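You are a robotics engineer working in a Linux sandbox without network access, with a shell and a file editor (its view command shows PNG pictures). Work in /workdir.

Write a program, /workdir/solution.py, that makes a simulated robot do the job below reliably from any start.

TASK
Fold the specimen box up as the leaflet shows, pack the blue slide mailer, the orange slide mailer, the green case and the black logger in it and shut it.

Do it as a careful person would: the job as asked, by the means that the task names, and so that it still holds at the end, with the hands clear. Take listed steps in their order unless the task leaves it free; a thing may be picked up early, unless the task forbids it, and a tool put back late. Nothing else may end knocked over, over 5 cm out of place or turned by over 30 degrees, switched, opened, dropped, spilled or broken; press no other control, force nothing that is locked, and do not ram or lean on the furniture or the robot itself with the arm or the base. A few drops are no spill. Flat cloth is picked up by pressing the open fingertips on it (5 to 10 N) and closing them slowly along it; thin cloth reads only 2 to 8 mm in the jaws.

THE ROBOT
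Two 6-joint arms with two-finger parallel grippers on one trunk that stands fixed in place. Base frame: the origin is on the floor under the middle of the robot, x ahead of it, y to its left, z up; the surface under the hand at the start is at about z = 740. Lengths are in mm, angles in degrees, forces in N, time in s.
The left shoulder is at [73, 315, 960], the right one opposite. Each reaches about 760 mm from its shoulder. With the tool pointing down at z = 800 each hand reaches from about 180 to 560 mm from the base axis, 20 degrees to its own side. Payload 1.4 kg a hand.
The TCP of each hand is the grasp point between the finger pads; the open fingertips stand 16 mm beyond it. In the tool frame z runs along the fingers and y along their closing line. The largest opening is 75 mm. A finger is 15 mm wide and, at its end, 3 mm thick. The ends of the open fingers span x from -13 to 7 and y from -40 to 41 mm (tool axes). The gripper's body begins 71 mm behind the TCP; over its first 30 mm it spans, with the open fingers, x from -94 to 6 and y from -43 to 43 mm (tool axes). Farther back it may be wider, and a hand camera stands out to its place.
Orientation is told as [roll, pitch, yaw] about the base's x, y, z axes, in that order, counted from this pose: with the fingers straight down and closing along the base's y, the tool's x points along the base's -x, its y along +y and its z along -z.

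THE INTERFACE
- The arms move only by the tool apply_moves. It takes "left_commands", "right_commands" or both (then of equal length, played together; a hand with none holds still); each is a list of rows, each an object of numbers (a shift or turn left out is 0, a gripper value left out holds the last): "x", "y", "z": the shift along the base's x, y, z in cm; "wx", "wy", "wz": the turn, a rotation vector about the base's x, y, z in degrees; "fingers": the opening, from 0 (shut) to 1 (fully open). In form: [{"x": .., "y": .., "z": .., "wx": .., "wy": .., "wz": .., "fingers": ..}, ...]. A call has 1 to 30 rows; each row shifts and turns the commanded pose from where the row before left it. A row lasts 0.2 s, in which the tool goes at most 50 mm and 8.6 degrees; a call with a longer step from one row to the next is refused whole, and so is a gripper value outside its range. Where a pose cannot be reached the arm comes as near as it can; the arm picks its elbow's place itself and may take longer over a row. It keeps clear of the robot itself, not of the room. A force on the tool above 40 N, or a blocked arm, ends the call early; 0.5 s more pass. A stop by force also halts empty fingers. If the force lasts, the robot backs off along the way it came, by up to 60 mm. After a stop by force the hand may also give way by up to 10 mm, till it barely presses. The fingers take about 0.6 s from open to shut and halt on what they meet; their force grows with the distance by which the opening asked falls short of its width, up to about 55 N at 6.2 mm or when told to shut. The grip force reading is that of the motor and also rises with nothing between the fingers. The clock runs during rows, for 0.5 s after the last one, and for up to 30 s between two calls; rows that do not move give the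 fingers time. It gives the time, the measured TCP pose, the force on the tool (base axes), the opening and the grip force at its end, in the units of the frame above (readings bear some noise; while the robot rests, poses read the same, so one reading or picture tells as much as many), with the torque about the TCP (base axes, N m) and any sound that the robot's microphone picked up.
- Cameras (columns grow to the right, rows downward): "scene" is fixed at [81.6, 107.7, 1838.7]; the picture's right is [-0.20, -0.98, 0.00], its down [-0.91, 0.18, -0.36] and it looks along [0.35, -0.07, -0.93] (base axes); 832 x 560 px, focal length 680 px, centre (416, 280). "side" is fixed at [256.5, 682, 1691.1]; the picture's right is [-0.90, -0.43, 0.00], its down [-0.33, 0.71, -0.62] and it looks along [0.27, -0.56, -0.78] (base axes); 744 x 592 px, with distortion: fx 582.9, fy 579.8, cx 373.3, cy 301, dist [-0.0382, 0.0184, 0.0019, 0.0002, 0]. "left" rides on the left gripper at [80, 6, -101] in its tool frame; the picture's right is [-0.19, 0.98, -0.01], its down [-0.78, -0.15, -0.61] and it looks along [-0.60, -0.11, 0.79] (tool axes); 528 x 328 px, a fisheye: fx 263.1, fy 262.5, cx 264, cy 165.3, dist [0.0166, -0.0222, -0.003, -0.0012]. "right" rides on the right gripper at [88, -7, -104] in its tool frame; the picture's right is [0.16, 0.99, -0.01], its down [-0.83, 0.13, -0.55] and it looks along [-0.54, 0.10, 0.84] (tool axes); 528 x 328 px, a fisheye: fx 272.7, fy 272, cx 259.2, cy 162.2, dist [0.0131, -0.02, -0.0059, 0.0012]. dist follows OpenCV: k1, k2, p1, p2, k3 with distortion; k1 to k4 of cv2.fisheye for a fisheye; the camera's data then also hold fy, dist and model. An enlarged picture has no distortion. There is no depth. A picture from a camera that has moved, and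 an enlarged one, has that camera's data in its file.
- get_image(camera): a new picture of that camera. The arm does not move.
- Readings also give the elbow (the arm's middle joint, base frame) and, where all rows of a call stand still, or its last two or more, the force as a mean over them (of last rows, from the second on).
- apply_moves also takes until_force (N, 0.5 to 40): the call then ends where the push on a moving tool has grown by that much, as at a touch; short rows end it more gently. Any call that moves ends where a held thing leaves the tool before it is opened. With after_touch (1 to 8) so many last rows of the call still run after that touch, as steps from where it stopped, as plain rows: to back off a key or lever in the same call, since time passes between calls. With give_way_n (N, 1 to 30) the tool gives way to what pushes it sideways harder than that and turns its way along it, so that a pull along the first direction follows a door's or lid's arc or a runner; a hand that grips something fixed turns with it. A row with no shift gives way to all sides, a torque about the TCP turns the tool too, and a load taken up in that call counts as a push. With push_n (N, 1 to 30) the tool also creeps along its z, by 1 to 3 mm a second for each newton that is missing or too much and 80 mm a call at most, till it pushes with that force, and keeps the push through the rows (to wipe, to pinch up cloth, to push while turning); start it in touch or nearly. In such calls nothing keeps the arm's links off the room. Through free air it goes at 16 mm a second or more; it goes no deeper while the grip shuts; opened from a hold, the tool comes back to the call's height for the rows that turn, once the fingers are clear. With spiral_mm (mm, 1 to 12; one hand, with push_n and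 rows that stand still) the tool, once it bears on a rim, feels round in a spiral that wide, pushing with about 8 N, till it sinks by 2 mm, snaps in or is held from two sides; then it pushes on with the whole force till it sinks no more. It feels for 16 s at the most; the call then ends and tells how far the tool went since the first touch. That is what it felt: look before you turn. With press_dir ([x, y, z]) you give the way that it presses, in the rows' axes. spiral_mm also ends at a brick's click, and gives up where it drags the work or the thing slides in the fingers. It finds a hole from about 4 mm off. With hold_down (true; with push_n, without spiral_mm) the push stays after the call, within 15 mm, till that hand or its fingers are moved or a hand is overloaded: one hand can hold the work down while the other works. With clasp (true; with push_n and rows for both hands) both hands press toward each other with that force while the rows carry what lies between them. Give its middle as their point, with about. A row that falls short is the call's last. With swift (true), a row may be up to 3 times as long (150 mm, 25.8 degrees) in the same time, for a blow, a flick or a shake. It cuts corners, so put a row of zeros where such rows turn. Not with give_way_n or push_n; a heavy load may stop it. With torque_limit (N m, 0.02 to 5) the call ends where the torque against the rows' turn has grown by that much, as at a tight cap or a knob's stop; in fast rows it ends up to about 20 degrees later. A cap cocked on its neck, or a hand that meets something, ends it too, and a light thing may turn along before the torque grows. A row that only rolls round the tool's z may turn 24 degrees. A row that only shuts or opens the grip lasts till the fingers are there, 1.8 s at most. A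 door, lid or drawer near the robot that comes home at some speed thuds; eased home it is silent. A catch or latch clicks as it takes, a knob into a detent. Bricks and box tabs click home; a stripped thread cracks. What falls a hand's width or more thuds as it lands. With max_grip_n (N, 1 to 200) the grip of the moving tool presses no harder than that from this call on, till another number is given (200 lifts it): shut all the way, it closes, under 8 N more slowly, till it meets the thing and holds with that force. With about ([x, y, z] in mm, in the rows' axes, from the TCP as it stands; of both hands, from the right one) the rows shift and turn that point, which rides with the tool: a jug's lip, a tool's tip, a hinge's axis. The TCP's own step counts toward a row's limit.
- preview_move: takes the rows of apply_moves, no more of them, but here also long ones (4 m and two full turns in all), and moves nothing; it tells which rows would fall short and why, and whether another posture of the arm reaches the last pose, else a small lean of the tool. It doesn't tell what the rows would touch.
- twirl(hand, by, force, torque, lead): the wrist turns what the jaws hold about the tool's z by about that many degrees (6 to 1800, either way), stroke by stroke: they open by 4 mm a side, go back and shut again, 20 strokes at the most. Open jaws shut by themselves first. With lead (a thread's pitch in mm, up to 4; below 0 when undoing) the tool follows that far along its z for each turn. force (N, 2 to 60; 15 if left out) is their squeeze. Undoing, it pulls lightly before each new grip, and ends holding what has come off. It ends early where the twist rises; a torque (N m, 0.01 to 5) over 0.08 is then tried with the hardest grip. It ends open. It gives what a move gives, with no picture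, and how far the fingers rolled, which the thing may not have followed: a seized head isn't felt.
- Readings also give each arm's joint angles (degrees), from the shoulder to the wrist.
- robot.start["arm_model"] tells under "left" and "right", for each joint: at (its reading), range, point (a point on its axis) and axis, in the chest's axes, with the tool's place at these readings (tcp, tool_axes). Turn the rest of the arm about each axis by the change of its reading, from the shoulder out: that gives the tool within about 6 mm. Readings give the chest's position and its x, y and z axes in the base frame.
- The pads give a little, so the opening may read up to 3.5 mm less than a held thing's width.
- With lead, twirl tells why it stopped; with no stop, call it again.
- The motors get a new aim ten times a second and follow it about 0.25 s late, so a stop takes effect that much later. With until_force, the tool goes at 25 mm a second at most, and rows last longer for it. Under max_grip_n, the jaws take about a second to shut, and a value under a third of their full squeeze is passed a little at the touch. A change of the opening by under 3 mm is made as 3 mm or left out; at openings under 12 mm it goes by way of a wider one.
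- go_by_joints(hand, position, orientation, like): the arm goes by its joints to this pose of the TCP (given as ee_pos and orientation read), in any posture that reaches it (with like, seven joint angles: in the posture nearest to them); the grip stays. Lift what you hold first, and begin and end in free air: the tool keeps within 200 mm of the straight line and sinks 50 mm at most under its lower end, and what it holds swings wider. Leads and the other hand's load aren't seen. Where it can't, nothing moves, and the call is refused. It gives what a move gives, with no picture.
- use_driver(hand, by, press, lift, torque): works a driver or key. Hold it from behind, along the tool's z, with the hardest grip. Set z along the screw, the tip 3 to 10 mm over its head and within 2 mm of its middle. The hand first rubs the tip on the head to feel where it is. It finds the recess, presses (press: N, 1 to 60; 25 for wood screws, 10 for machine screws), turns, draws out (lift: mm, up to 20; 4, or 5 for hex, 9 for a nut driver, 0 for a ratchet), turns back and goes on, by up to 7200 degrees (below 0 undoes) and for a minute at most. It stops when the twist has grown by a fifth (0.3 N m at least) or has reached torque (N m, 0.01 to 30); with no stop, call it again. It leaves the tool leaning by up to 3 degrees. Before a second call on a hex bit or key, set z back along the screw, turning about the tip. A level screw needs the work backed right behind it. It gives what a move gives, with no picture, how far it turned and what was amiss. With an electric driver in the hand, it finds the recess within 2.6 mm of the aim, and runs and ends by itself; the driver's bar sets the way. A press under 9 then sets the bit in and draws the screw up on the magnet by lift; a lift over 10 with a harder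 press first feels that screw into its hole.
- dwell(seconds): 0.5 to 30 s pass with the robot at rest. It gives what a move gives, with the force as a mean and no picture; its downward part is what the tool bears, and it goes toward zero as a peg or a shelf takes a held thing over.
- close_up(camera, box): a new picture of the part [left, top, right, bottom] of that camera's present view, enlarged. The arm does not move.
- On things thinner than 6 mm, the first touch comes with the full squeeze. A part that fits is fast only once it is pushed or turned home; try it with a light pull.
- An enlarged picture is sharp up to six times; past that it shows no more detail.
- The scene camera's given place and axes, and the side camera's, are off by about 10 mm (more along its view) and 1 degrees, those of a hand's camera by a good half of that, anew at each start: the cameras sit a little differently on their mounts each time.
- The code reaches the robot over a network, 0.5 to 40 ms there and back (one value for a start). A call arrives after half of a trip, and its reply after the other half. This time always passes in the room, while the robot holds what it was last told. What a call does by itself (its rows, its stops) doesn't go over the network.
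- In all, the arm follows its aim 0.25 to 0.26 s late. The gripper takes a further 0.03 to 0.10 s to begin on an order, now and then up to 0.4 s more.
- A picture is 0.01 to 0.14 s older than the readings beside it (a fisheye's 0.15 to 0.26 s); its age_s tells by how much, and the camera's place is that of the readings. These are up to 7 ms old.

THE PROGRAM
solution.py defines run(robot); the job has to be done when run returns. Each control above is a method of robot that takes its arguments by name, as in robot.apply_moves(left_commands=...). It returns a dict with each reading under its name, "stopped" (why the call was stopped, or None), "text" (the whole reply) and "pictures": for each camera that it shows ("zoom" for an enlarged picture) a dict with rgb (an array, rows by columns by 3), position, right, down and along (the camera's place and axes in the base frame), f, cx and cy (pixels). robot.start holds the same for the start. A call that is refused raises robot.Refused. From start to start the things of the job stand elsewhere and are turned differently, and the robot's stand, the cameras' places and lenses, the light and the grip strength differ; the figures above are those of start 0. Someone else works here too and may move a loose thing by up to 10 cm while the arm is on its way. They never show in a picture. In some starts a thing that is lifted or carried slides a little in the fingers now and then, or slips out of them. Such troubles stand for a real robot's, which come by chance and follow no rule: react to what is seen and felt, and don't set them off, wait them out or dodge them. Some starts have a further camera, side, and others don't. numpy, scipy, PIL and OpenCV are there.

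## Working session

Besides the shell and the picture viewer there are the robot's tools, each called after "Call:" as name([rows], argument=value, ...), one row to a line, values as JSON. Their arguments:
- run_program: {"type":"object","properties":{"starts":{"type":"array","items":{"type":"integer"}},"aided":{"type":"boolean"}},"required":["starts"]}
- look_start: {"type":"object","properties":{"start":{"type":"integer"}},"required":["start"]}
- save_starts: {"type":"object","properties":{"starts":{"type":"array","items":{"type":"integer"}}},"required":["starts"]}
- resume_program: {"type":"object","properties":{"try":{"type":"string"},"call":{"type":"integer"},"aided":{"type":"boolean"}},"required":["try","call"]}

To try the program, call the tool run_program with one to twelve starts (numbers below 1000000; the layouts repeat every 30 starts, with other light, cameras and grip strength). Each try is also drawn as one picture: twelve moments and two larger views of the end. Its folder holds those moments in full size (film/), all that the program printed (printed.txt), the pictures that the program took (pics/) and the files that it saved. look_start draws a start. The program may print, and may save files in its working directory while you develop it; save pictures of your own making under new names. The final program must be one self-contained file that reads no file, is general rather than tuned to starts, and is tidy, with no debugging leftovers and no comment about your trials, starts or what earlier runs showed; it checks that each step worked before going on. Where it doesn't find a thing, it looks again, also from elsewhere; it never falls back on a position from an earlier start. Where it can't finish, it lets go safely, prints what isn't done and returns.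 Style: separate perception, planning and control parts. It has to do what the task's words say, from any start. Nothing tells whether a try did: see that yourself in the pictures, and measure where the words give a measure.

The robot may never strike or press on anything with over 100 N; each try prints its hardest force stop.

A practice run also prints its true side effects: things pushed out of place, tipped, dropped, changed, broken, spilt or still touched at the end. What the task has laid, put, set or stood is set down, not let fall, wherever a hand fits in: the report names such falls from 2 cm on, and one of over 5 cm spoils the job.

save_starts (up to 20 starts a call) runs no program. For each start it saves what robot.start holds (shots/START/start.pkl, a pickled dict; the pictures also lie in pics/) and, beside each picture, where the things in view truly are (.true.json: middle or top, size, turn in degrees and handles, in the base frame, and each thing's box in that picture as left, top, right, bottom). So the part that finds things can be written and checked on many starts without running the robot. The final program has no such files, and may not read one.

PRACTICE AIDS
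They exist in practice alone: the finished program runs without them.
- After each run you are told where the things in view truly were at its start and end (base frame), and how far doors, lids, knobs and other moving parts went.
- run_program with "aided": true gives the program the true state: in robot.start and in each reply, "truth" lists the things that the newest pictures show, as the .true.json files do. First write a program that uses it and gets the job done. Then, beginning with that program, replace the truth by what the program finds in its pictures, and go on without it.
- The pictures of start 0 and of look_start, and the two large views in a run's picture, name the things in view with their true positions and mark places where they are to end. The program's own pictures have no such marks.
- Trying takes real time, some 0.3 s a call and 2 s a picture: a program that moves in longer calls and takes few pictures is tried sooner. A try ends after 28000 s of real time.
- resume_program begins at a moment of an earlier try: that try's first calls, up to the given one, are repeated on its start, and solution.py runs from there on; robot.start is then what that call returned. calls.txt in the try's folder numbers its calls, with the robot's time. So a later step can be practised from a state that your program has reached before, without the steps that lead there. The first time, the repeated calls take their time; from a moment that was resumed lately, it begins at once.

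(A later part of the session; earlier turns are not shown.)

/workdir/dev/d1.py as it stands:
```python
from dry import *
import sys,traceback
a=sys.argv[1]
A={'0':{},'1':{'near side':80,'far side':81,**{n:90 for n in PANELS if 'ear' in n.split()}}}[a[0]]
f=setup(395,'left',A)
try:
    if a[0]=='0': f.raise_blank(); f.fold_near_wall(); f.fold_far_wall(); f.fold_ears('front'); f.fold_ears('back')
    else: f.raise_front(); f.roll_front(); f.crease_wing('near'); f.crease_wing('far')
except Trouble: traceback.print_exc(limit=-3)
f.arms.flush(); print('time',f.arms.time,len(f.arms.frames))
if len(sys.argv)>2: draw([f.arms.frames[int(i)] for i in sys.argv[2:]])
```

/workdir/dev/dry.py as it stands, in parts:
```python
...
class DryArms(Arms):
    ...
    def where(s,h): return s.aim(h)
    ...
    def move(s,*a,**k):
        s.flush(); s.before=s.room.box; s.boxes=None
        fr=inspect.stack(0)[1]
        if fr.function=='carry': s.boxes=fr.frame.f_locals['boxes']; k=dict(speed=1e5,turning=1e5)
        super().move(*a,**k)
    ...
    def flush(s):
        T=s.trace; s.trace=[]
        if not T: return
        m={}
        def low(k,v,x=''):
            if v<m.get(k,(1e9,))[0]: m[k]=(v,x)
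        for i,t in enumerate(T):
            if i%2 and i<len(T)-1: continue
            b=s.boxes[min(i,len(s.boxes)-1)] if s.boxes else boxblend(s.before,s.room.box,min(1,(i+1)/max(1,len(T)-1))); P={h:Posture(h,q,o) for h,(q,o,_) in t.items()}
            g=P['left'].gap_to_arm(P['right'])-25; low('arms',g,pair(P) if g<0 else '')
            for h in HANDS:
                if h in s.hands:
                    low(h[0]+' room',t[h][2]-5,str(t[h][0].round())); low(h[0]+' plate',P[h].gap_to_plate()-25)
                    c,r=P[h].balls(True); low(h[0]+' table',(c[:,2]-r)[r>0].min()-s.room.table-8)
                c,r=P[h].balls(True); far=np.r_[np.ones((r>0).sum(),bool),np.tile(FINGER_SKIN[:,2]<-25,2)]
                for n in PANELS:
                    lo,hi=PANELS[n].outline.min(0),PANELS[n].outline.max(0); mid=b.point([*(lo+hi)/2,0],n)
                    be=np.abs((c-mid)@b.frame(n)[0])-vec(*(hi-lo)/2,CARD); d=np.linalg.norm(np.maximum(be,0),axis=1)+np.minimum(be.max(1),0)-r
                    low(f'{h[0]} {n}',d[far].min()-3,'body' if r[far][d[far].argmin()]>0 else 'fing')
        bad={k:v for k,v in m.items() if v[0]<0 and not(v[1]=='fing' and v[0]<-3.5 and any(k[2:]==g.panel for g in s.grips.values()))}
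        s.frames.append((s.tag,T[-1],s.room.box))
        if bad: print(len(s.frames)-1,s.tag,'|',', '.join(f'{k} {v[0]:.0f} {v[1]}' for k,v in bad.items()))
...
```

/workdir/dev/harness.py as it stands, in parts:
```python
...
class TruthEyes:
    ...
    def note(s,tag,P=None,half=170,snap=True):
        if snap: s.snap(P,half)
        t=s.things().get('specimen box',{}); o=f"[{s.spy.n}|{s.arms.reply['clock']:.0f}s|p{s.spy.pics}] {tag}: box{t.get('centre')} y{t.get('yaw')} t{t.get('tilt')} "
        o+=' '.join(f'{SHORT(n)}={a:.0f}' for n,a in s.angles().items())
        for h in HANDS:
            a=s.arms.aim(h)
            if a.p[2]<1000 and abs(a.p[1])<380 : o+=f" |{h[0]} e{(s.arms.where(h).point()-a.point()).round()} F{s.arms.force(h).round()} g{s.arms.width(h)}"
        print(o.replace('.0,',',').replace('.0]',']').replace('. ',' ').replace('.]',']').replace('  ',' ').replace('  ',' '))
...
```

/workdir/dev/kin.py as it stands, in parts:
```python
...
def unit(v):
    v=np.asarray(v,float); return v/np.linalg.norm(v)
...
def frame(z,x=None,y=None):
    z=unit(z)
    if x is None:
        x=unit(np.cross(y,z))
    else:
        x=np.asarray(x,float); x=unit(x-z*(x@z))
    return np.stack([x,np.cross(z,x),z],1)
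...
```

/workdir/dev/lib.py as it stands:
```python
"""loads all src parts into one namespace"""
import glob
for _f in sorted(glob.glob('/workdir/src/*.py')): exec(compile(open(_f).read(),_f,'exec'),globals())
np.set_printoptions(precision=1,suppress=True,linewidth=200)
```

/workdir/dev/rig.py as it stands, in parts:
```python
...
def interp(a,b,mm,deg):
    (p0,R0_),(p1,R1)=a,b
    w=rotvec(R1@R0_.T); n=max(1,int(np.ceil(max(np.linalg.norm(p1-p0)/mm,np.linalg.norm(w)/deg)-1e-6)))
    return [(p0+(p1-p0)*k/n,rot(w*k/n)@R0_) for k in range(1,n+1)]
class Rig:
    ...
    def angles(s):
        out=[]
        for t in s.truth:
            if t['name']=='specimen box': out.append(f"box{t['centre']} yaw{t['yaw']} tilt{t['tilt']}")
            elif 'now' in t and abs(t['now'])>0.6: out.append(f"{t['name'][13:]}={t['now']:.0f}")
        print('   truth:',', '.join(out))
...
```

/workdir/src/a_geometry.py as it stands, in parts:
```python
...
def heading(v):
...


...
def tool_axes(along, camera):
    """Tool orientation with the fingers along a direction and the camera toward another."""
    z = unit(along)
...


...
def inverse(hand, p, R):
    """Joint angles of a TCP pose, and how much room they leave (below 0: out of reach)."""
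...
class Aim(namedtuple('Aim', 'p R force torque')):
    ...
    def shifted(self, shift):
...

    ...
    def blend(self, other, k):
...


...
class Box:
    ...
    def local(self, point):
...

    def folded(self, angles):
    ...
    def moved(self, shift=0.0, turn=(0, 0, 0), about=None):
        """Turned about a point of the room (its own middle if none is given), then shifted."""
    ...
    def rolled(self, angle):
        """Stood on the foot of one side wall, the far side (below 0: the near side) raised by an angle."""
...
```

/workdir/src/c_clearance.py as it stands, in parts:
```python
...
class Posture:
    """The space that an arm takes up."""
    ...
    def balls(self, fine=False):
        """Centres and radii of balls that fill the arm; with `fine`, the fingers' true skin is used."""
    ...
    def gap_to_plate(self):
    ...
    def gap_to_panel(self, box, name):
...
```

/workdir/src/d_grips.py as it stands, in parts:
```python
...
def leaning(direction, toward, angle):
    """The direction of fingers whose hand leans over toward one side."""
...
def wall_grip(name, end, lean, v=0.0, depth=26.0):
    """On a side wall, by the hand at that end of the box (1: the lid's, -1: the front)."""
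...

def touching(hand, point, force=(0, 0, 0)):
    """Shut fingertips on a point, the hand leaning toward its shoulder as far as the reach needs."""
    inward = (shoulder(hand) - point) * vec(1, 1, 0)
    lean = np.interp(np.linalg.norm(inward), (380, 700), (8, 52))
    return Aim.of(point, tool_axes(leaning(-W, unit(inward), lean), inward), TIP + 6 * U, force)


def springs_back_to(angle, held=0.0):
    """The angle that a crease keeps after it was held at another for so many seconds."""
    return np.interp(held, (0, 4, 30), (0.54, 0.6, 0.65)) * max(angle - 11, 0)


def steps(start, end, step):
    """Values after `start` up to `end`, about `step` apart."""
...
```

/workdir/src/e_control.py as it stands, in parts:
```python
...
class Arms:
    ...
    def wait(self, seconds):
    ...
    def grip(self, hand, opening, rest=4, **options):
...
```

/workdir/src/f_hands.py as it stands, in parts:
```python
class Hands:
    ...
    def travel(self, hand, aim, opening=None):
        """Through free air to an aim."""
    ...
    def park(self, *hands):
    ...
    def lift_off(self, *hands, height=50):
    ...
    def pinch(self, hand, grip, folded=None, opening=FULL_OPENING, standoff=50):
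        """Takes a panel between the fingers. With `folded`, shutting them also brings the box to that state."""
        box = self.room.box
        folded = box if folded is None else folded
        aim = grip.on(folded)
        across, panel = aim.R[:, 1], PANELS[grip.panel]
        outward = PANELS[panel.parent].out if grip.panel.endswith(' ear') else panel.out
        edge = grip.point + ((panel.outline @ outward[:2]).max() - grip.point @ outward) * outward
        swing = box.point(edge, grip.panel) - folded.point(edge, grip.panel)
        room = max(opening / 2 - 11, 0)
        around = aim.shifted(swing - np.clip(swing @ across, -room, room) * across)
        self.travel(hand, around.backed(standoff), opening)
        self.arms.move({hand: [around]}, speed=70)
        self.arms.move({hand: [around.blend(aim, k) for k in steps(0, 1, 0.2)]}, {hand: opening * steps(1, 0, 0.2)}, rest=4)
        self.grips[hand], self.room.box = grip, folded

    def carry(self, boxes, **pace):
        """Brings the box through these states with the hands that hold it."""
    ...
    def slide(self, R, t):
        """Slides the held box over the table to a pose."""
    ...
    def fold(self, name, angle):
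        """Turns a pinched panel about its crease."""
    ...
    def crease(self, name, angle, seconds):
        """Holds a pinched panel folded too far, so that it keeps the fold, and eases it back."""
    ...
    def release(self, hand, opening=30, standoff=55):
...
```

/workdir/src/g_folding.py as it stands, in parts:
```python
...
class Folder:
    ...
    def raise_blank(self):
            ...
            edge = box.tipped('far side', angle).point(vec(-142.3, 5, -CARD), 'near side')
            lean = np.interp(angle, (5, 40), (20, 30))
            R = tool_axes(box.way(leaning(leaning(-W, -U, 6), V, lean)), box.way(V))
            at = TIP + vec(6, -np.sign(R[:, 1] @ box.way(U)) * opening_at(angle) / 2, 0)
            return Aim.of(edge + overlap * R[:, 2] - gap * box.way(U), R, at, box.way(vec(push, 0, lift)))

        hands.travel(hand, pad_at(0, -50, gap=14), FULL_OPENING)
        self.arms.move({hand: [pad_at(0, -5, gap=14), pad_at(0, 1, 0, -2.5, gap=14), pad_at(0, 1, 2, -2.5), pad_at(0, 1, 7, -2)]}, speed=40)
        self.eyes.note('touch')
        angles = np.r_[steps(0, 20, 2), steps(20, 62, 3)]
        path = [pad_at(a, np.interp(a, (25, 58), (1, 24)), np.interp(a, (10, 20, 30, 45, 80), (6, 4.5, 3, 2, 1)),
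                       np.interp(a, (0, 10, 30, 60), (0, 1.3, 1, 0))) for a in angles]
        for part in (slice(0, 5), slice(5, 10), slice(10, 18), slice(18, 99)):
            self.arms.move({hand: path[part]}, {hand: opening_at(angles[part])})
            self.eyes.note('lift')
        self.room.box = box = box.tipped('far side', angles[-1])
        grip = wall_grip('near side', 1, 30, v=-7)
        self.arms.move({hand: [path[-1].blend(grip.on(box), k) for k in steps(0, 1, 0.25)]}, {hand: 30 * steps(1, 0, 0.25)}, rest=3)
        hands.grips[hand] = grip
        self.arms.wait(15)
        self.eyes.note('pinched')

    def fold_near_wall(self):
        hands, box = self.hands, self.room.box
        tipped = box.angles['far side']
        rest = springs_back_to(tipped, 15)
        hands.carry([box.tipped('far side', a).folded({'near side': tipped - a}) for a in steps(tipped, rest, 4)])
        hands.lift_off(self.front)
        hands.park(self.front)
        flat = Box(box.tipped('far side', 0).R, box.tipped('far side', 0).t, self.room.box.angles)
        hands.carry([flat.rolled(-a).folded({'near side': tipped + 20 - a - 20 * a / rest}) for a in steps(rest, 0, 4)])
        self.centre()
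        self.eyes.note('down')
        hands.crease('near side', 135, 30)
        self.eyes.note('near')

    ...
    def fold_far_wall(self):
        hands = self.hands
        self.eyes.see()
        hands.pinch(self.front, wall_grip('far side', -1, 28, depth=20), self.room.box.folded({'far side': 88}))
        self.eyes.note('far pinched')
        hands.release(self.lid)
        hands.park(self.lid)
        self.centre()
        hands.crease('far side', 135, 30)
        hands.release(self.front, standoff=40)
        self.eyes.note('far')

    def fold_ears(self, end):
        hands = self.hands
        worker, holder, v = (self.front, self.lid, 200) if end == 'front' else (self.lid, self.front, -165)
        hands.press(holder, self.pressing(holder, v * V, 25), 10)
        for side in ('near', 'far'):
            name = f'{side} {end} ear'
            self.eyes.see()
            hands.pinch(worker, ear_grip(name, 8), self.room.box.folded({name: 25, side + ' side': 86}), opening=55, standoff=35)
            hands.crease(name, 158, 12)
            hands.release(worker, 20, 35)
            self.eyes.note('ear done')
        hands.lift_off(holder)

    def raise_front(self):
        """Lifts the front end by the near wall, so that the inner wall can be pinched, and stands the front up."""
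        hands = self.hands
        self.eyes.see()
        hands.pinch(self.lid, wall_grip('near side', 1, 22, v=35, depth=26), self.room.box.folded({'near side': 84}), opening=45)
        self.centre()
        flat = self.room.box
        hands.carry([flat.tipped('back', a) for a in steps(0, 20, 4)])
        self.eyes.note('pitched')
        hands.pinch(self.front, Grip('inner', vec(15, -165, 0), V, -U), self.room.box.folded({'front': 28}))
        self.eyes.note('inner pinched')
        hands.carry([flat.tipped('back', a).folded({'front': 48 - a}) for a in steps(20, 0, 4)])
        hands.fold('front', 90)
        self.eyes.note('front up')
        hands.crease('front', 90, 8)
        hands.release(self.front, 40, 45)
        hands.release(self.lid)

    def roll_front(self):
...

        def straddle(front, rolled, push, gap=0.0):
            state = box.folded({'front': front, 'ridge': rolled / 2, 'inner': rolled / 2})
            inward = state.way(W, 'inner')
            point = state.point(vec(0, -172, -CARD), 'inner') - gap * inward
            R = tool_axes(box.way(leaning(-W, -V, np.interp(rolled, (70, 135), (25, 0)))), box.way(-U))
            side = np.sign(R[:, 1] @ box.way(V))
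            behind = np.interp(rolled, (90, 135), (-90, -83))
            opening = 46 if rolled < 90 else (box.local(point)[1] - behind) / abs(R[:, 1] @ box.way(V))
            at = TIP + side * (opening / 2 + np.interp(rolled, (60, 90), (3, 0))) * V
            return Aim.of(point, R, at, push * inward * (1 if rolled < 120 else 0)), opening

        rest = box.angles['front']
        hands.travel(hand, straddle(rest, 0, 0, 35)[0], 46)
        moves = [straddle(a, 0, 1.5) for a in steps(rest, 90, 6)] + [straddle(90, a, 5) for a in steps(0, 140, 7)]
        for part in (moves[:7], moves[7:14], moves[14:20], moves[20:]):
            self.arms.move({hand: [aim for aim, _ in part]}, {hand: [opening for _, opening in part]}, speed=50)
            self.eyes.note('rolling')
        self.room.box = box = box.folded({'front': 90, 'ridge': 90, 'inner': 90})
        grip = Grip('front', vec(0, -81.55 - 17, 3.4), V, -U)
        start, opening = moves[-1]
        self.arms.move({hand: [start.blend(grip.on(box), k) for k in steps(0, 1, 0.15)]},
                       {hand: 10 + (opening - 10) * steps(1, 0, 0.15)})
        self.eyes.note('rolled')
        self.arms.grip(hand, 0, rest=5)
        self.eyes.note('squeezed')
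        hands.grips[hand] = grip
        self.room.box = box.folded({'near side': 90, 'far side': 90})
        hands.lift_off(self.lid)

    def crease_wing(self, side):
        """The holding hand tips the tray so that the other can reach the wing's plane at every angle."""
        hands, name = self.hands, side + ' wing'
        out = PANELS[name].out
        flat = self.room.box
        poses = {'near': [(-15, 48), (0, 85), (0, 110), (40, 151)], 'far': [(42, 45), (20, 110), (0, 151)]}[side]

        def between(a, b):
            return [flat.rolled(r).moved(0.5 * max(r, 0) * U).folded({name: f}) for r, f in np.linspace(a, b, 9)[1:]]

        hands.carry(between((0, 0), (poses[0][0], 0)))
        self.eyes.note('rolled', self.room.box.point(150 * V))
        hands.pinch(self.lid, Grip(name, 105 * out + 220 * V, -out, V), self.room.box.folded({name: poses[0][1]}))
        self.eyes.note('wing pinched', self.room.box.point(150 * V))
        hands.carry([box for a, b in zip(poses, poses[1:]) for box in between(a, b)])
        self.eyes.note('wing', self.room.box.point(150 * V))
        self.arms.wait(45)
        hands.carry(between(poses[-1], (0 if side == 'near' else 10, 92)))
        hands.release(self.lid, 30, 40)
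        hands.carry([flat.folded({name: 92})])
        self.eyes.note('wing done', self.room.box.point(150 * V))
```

```bash
cd /workdir && dev/o | sed -E 's/ [a-z]+=-?[01]\b//g'
```

```text
== before f.raise_blank(): call 10
[15|36s|p1] touch: box[406, 0, 741] y-2.0 t0 ns=-2 |l e[4 3 -3] F[-7 2 1] g75.0 |r e[-6 -7 -4] F[0 0 19] g0.0
[17|37s|p2] lift: box[407, 0, 758] y-2.0 t11 back=3 fs=10 ns=3 |l e[6 2 2] F[-6 -1 0] g75.0 |r e[-6 -7 -4] F[1 2 20] g0.0
[19|39s|p3] lift: box[412, 0, 774] y-2.0 t21 back=6 fs=20 ns=4 |l e[6 2 1] F[-4 1 -1] g75.0 |r e[-6 -7 -4] F[0 -1 22] g0.0
[21|42s|p4] lift: box[428, -1, 801] y-2.0 t41 back=13 fs=40 ns=6 |l e[-2 7 -2] F[-3 2 -1] g47.0 |r e[-6 -7 -4] F[0 0 22] g0.0
[23|44s|p5] lift: box[443, -3, 817] y-1.0 t54 back=21 fs=54 ns=10 |l e[-15 5 -1] F[-3 1 1] g30.4 |r e[-6 -7 -3] F[-2 -1 22] g0.0
[26|61s|p6] pinched: box[445, -2, 817] y-2.0 t55 back=22 fs=54 ns=11 |l e[-18 1 -4] F[-3 1 3] g2.0 |r e[-6 -7 -3] F[-1 -1 21] g0.0
== before f.fold_near_wall(): call 26
[32|74s|p7] down: box[422, -7, 741] y0.0 t0 back=7 fs=29 ns=76 nbe=-2 |l e[19 -5 11] F[0 1 5] g2.0
[36|110s|p8] near: box[384, -12, 767] y-1.0 t22 back=2 fs=29 ns=104 nbe=-2 |l e[-5 -6 3] F[-2 1 2] g2.0
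== before f.fold_far_wall(): call 36
[40|118s|p9] far pinched: box[396, -11, 743] y0.0 t1 back=3 fs=85 fbe=-2 ns=81 nbe=-2 |l e[-1 -8 12] F[-2 0 3] g2.0 |r e[2 -1 -2] F[2 0 1] g3.2
[50|165s|p10] far: box[396, -6, 741] y-1.0 t0 back=4 fs=79 fbe=-2 ns=80 |r e[1 0 -1] F[0 0 0] g29.8
== before f.fold_ears('front'): call 50
[61|204s|p11] ear done: box[394, -7, 744] y0.0 t1 back=2 ns=80 nfe=91 |l e[-5 0 -2] F[-1 0 10] g0.0 |r e[1 0 -1] F[-2 0 0] g20.0
[70|235s|p12] ear done: box[392, -7, 742] y-1.0 t1 fs=79 ffe=90 nfe=91 |l e[-5 0 -2] F[0 -1 9] g0.0 |r e[1 -2 -2] F[0 0 0] g20.0
== before f.fold_ears('back'): call 71
[82|276s|p13] ear done: box[392, -7, 741] y-1.0 t0 back=2 ffe=90 ns=80 nfe=91 nbe=90 |l e[3 1 0] F[0 0 0] g20.0 |r e[-7 -3 -1] F[-1 -1 10] g0.0
[91|307s|p14] ear done: box[392, -7, 742] y-1.0 t0 front=-2 back=2 fs=79 ffe=90 fbe=90 nfe=91 nbe=90 |l e[0 0 -1] F[0 -1 -1] g20.0 |r e[-7 -3 -1] F[-1 -1 9] g0.0
== before f.raise_front(): call 92
[98|322s|p15] pitched: box[398, 8, 766] y0.0 t18 front=-11 ridge=-5 inner=-4 back=18 ffe=90 fbe=90 ns=83 nfe=91 nbe=90 |l e[1 2 1] F[-1 -2 1] g2.0 |r e[0 0 1] F[-1 0 0] g0.0
[102|331s|p16] inner pinched: box[403, 8, 770] y0.0 t18 front=16 ridge=8 inner=6 back=16 ffe=90 fbe=90 ns=83 nfe=91 nbe=90 |l e[5 1 3] F[1 0 2] g2.0 |r e[1 -1 -7] F[0 0 -2] g2.0
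[105|335s|p17] front up: box[401, 1, 744] y1.0 t1 front=78 ridge=8 inner=6 back=4 fs=79 ffe=90 fbe=90 ns=84 nfe=91 nbe=90 |l e[4 -3 4] F[0 3 3] g2.0 |r e[0 -7 4] F[1 -3 2] g2.0
== before f.roll_front(): call 112
[117|362s|p18] rolling: box[400, 0, 741] y0.0 t0 front=83 ridge=4 inner=3 back=4 fs=79 ffe=90 fbe=90 ns=80 nfe=91 nbe=90 |l e[-4 9 -1] F[-1 0 22] g0.0 |r e[0 5 1] F[-2 -1 0] g46.0
[119|364s|p19] rolling: box[400, 0, 741] y0.0 t0 front=95 ridge=18 inner=13 back=4 fs=78 ffe=120 fbe=90 ns=78 nfe=122 nbe=90 |l e[-4 9 -1] F[0 0 22] g0.0 |r e[0 7 3] F[0 -2 3] g46.0
[121|366s|p20] rolling: box[401, 0, 741] y0.0 t0 front=95 ridge=55 inner=13 back=4 fs=78 ffe=117 fbe=90 ns=77 nfe=117 nbe=90 |l e[-4 9 -1] F[-1 1 21] g0.0 |r e[0 6 1] F[-1 0 4] g46.2
[123|369s|p21] rolling: box[401, 0, 741] y0.0 t0 front=94 ridge=61 inner=15 back=4 fs=80 ffe=119 fbe=90 ns=80 nfe=119 nbe=90 |l e[-4 9 -1] F[-1 1 22] g0.0 |r e[1 14 28] F[-2 -2 8] g30.2
[125|371s|p22] rolled: box[401, 0, 741] y0.0 t0 front=93 ridge=67 inner=14 back=4 fs=83 ffe=120 fbe=90 ns=83 nfe=121 nbe=90 |l e[-4 8 -1] F[-1 1 23] g0.0 |r e[2 26 36] F[-2 2 14] g10.6
[127|373s|p23] squeezed: box[401, 0, 741] y0.0 t0 front=93 ridge=69 inner=13 back=4 fs=83 ffe=120 fbe=90 ns=83 nfe=121 nbe=90 |l e[-4 8 -1] F[-1 1 25] g0.0 |r e[3 24 35] F[0 1 12] g0.0
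== before f.crease_wing('near'): call 128
[130|378s|p24] rolled: box[401, 0, 741] y0.0 t0 front=76 ridge=80 inner=12 back=4 fs=83 ffe=98 fbe=90 ns=83 nfe=97 nbe=90 |l e[3 1 1] F[-1 0 0] g0.0 |r e[-6 9 17] F[-1 -2 4] g0.0
[135|390s|p25] wing pinched: box[401, 0, 741] y0.0 t0 front=76 ridge=80 inner=12 fs=83 ffe=98 ns=83 nfe=97 nbe=90 |l e[1 -2 0] F[-1 0 -1] g0.0 |r e[-6 8 18] F[-1 -1 4] g0.0
[137|395s|p26] wing: box[396, 22, 742] y-4.0 t0 front=60 ridge=51 inner=4 back=4 ffe=94 nfe=94 nbe=90 |l e[2 0 0] F[-1 0 0] g0.0 |r e[0 1 -1] F[1 1 -1] g0.0
[144|447s|p27] wing done: box[405, 45, 741] y0.0 t0 front=55 ridge=52 inner=4 back=3 lid=-2 ffe=94 ns=80 nfe=94 nbe=90 |l e[2 -1 0] F[1 0 0] g30.0 |r e[0 2 1] F[0 1 0] g0.0
== before f.crease_wing('far'): call 144
[146|450s|p28] rolled: box[404, 45, 741] y-1.0 t0 front=53 ridge=49 inner=4 back=3 lid=-2 ffe=94 ns=80 nfe=94 nbe=90 |l e[2 -1 0] F[0 0 0] g30.0 |r e[-1 2 -1] F[1 2 -2] g0.0
 [147] ['left hand out of reach, approached as far as the arm can: row 12 (row 12: joint 4 at its end (1 is at the shoulder); short by 4.0 mm and 0.0 degrees)']
Traceback (most recent call last):
 File "/workdir/src/f_hands.py", line 43, in pinch
 self.travel(hand, around.backed(standoff), opening)
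 ~~~~~~~~~~~^^^^^^^^^^^^^^^^^^^^^^^^^^^^^^^^^^^^^^^^
 File "/workdir/src/f_hands.py", line 17, in travel
 self.arms.move({hand: aims}, {hand: opening}, speed=220, turning=45)
 ~~~~~~~~~~~~~~^^^^^^^^^^^^^^^^^^^^^^^^^^^^^^^^^^^^^^^^^^^^^^^^^^^^^^
 File "/workdir/src/e_control.py", line 99, in move
 self._send(rows, options)
 ~~~~~~~~~~^^^^^^^^^^^^^^^
 File "/workdir/src/e_control.py", line 126, in _send
 raise Trouble('a move ended early: ' + (reply['stopped'] or 'out of reach'))
lib.Trouble: a move ended early: out of reach
[148|453s|p29] failed: box[404, 45, 741] y-1.0 t0 front=53 ridge=49 inner=4 lid=-2 fs=79 ffe=94 fbe=90 ns=80 nfe=94 nbe=90 |l e[0 0 0] F[1 0 0] g74.8 |r e[-1 2 -1] F[0 0 0] g0.0
```

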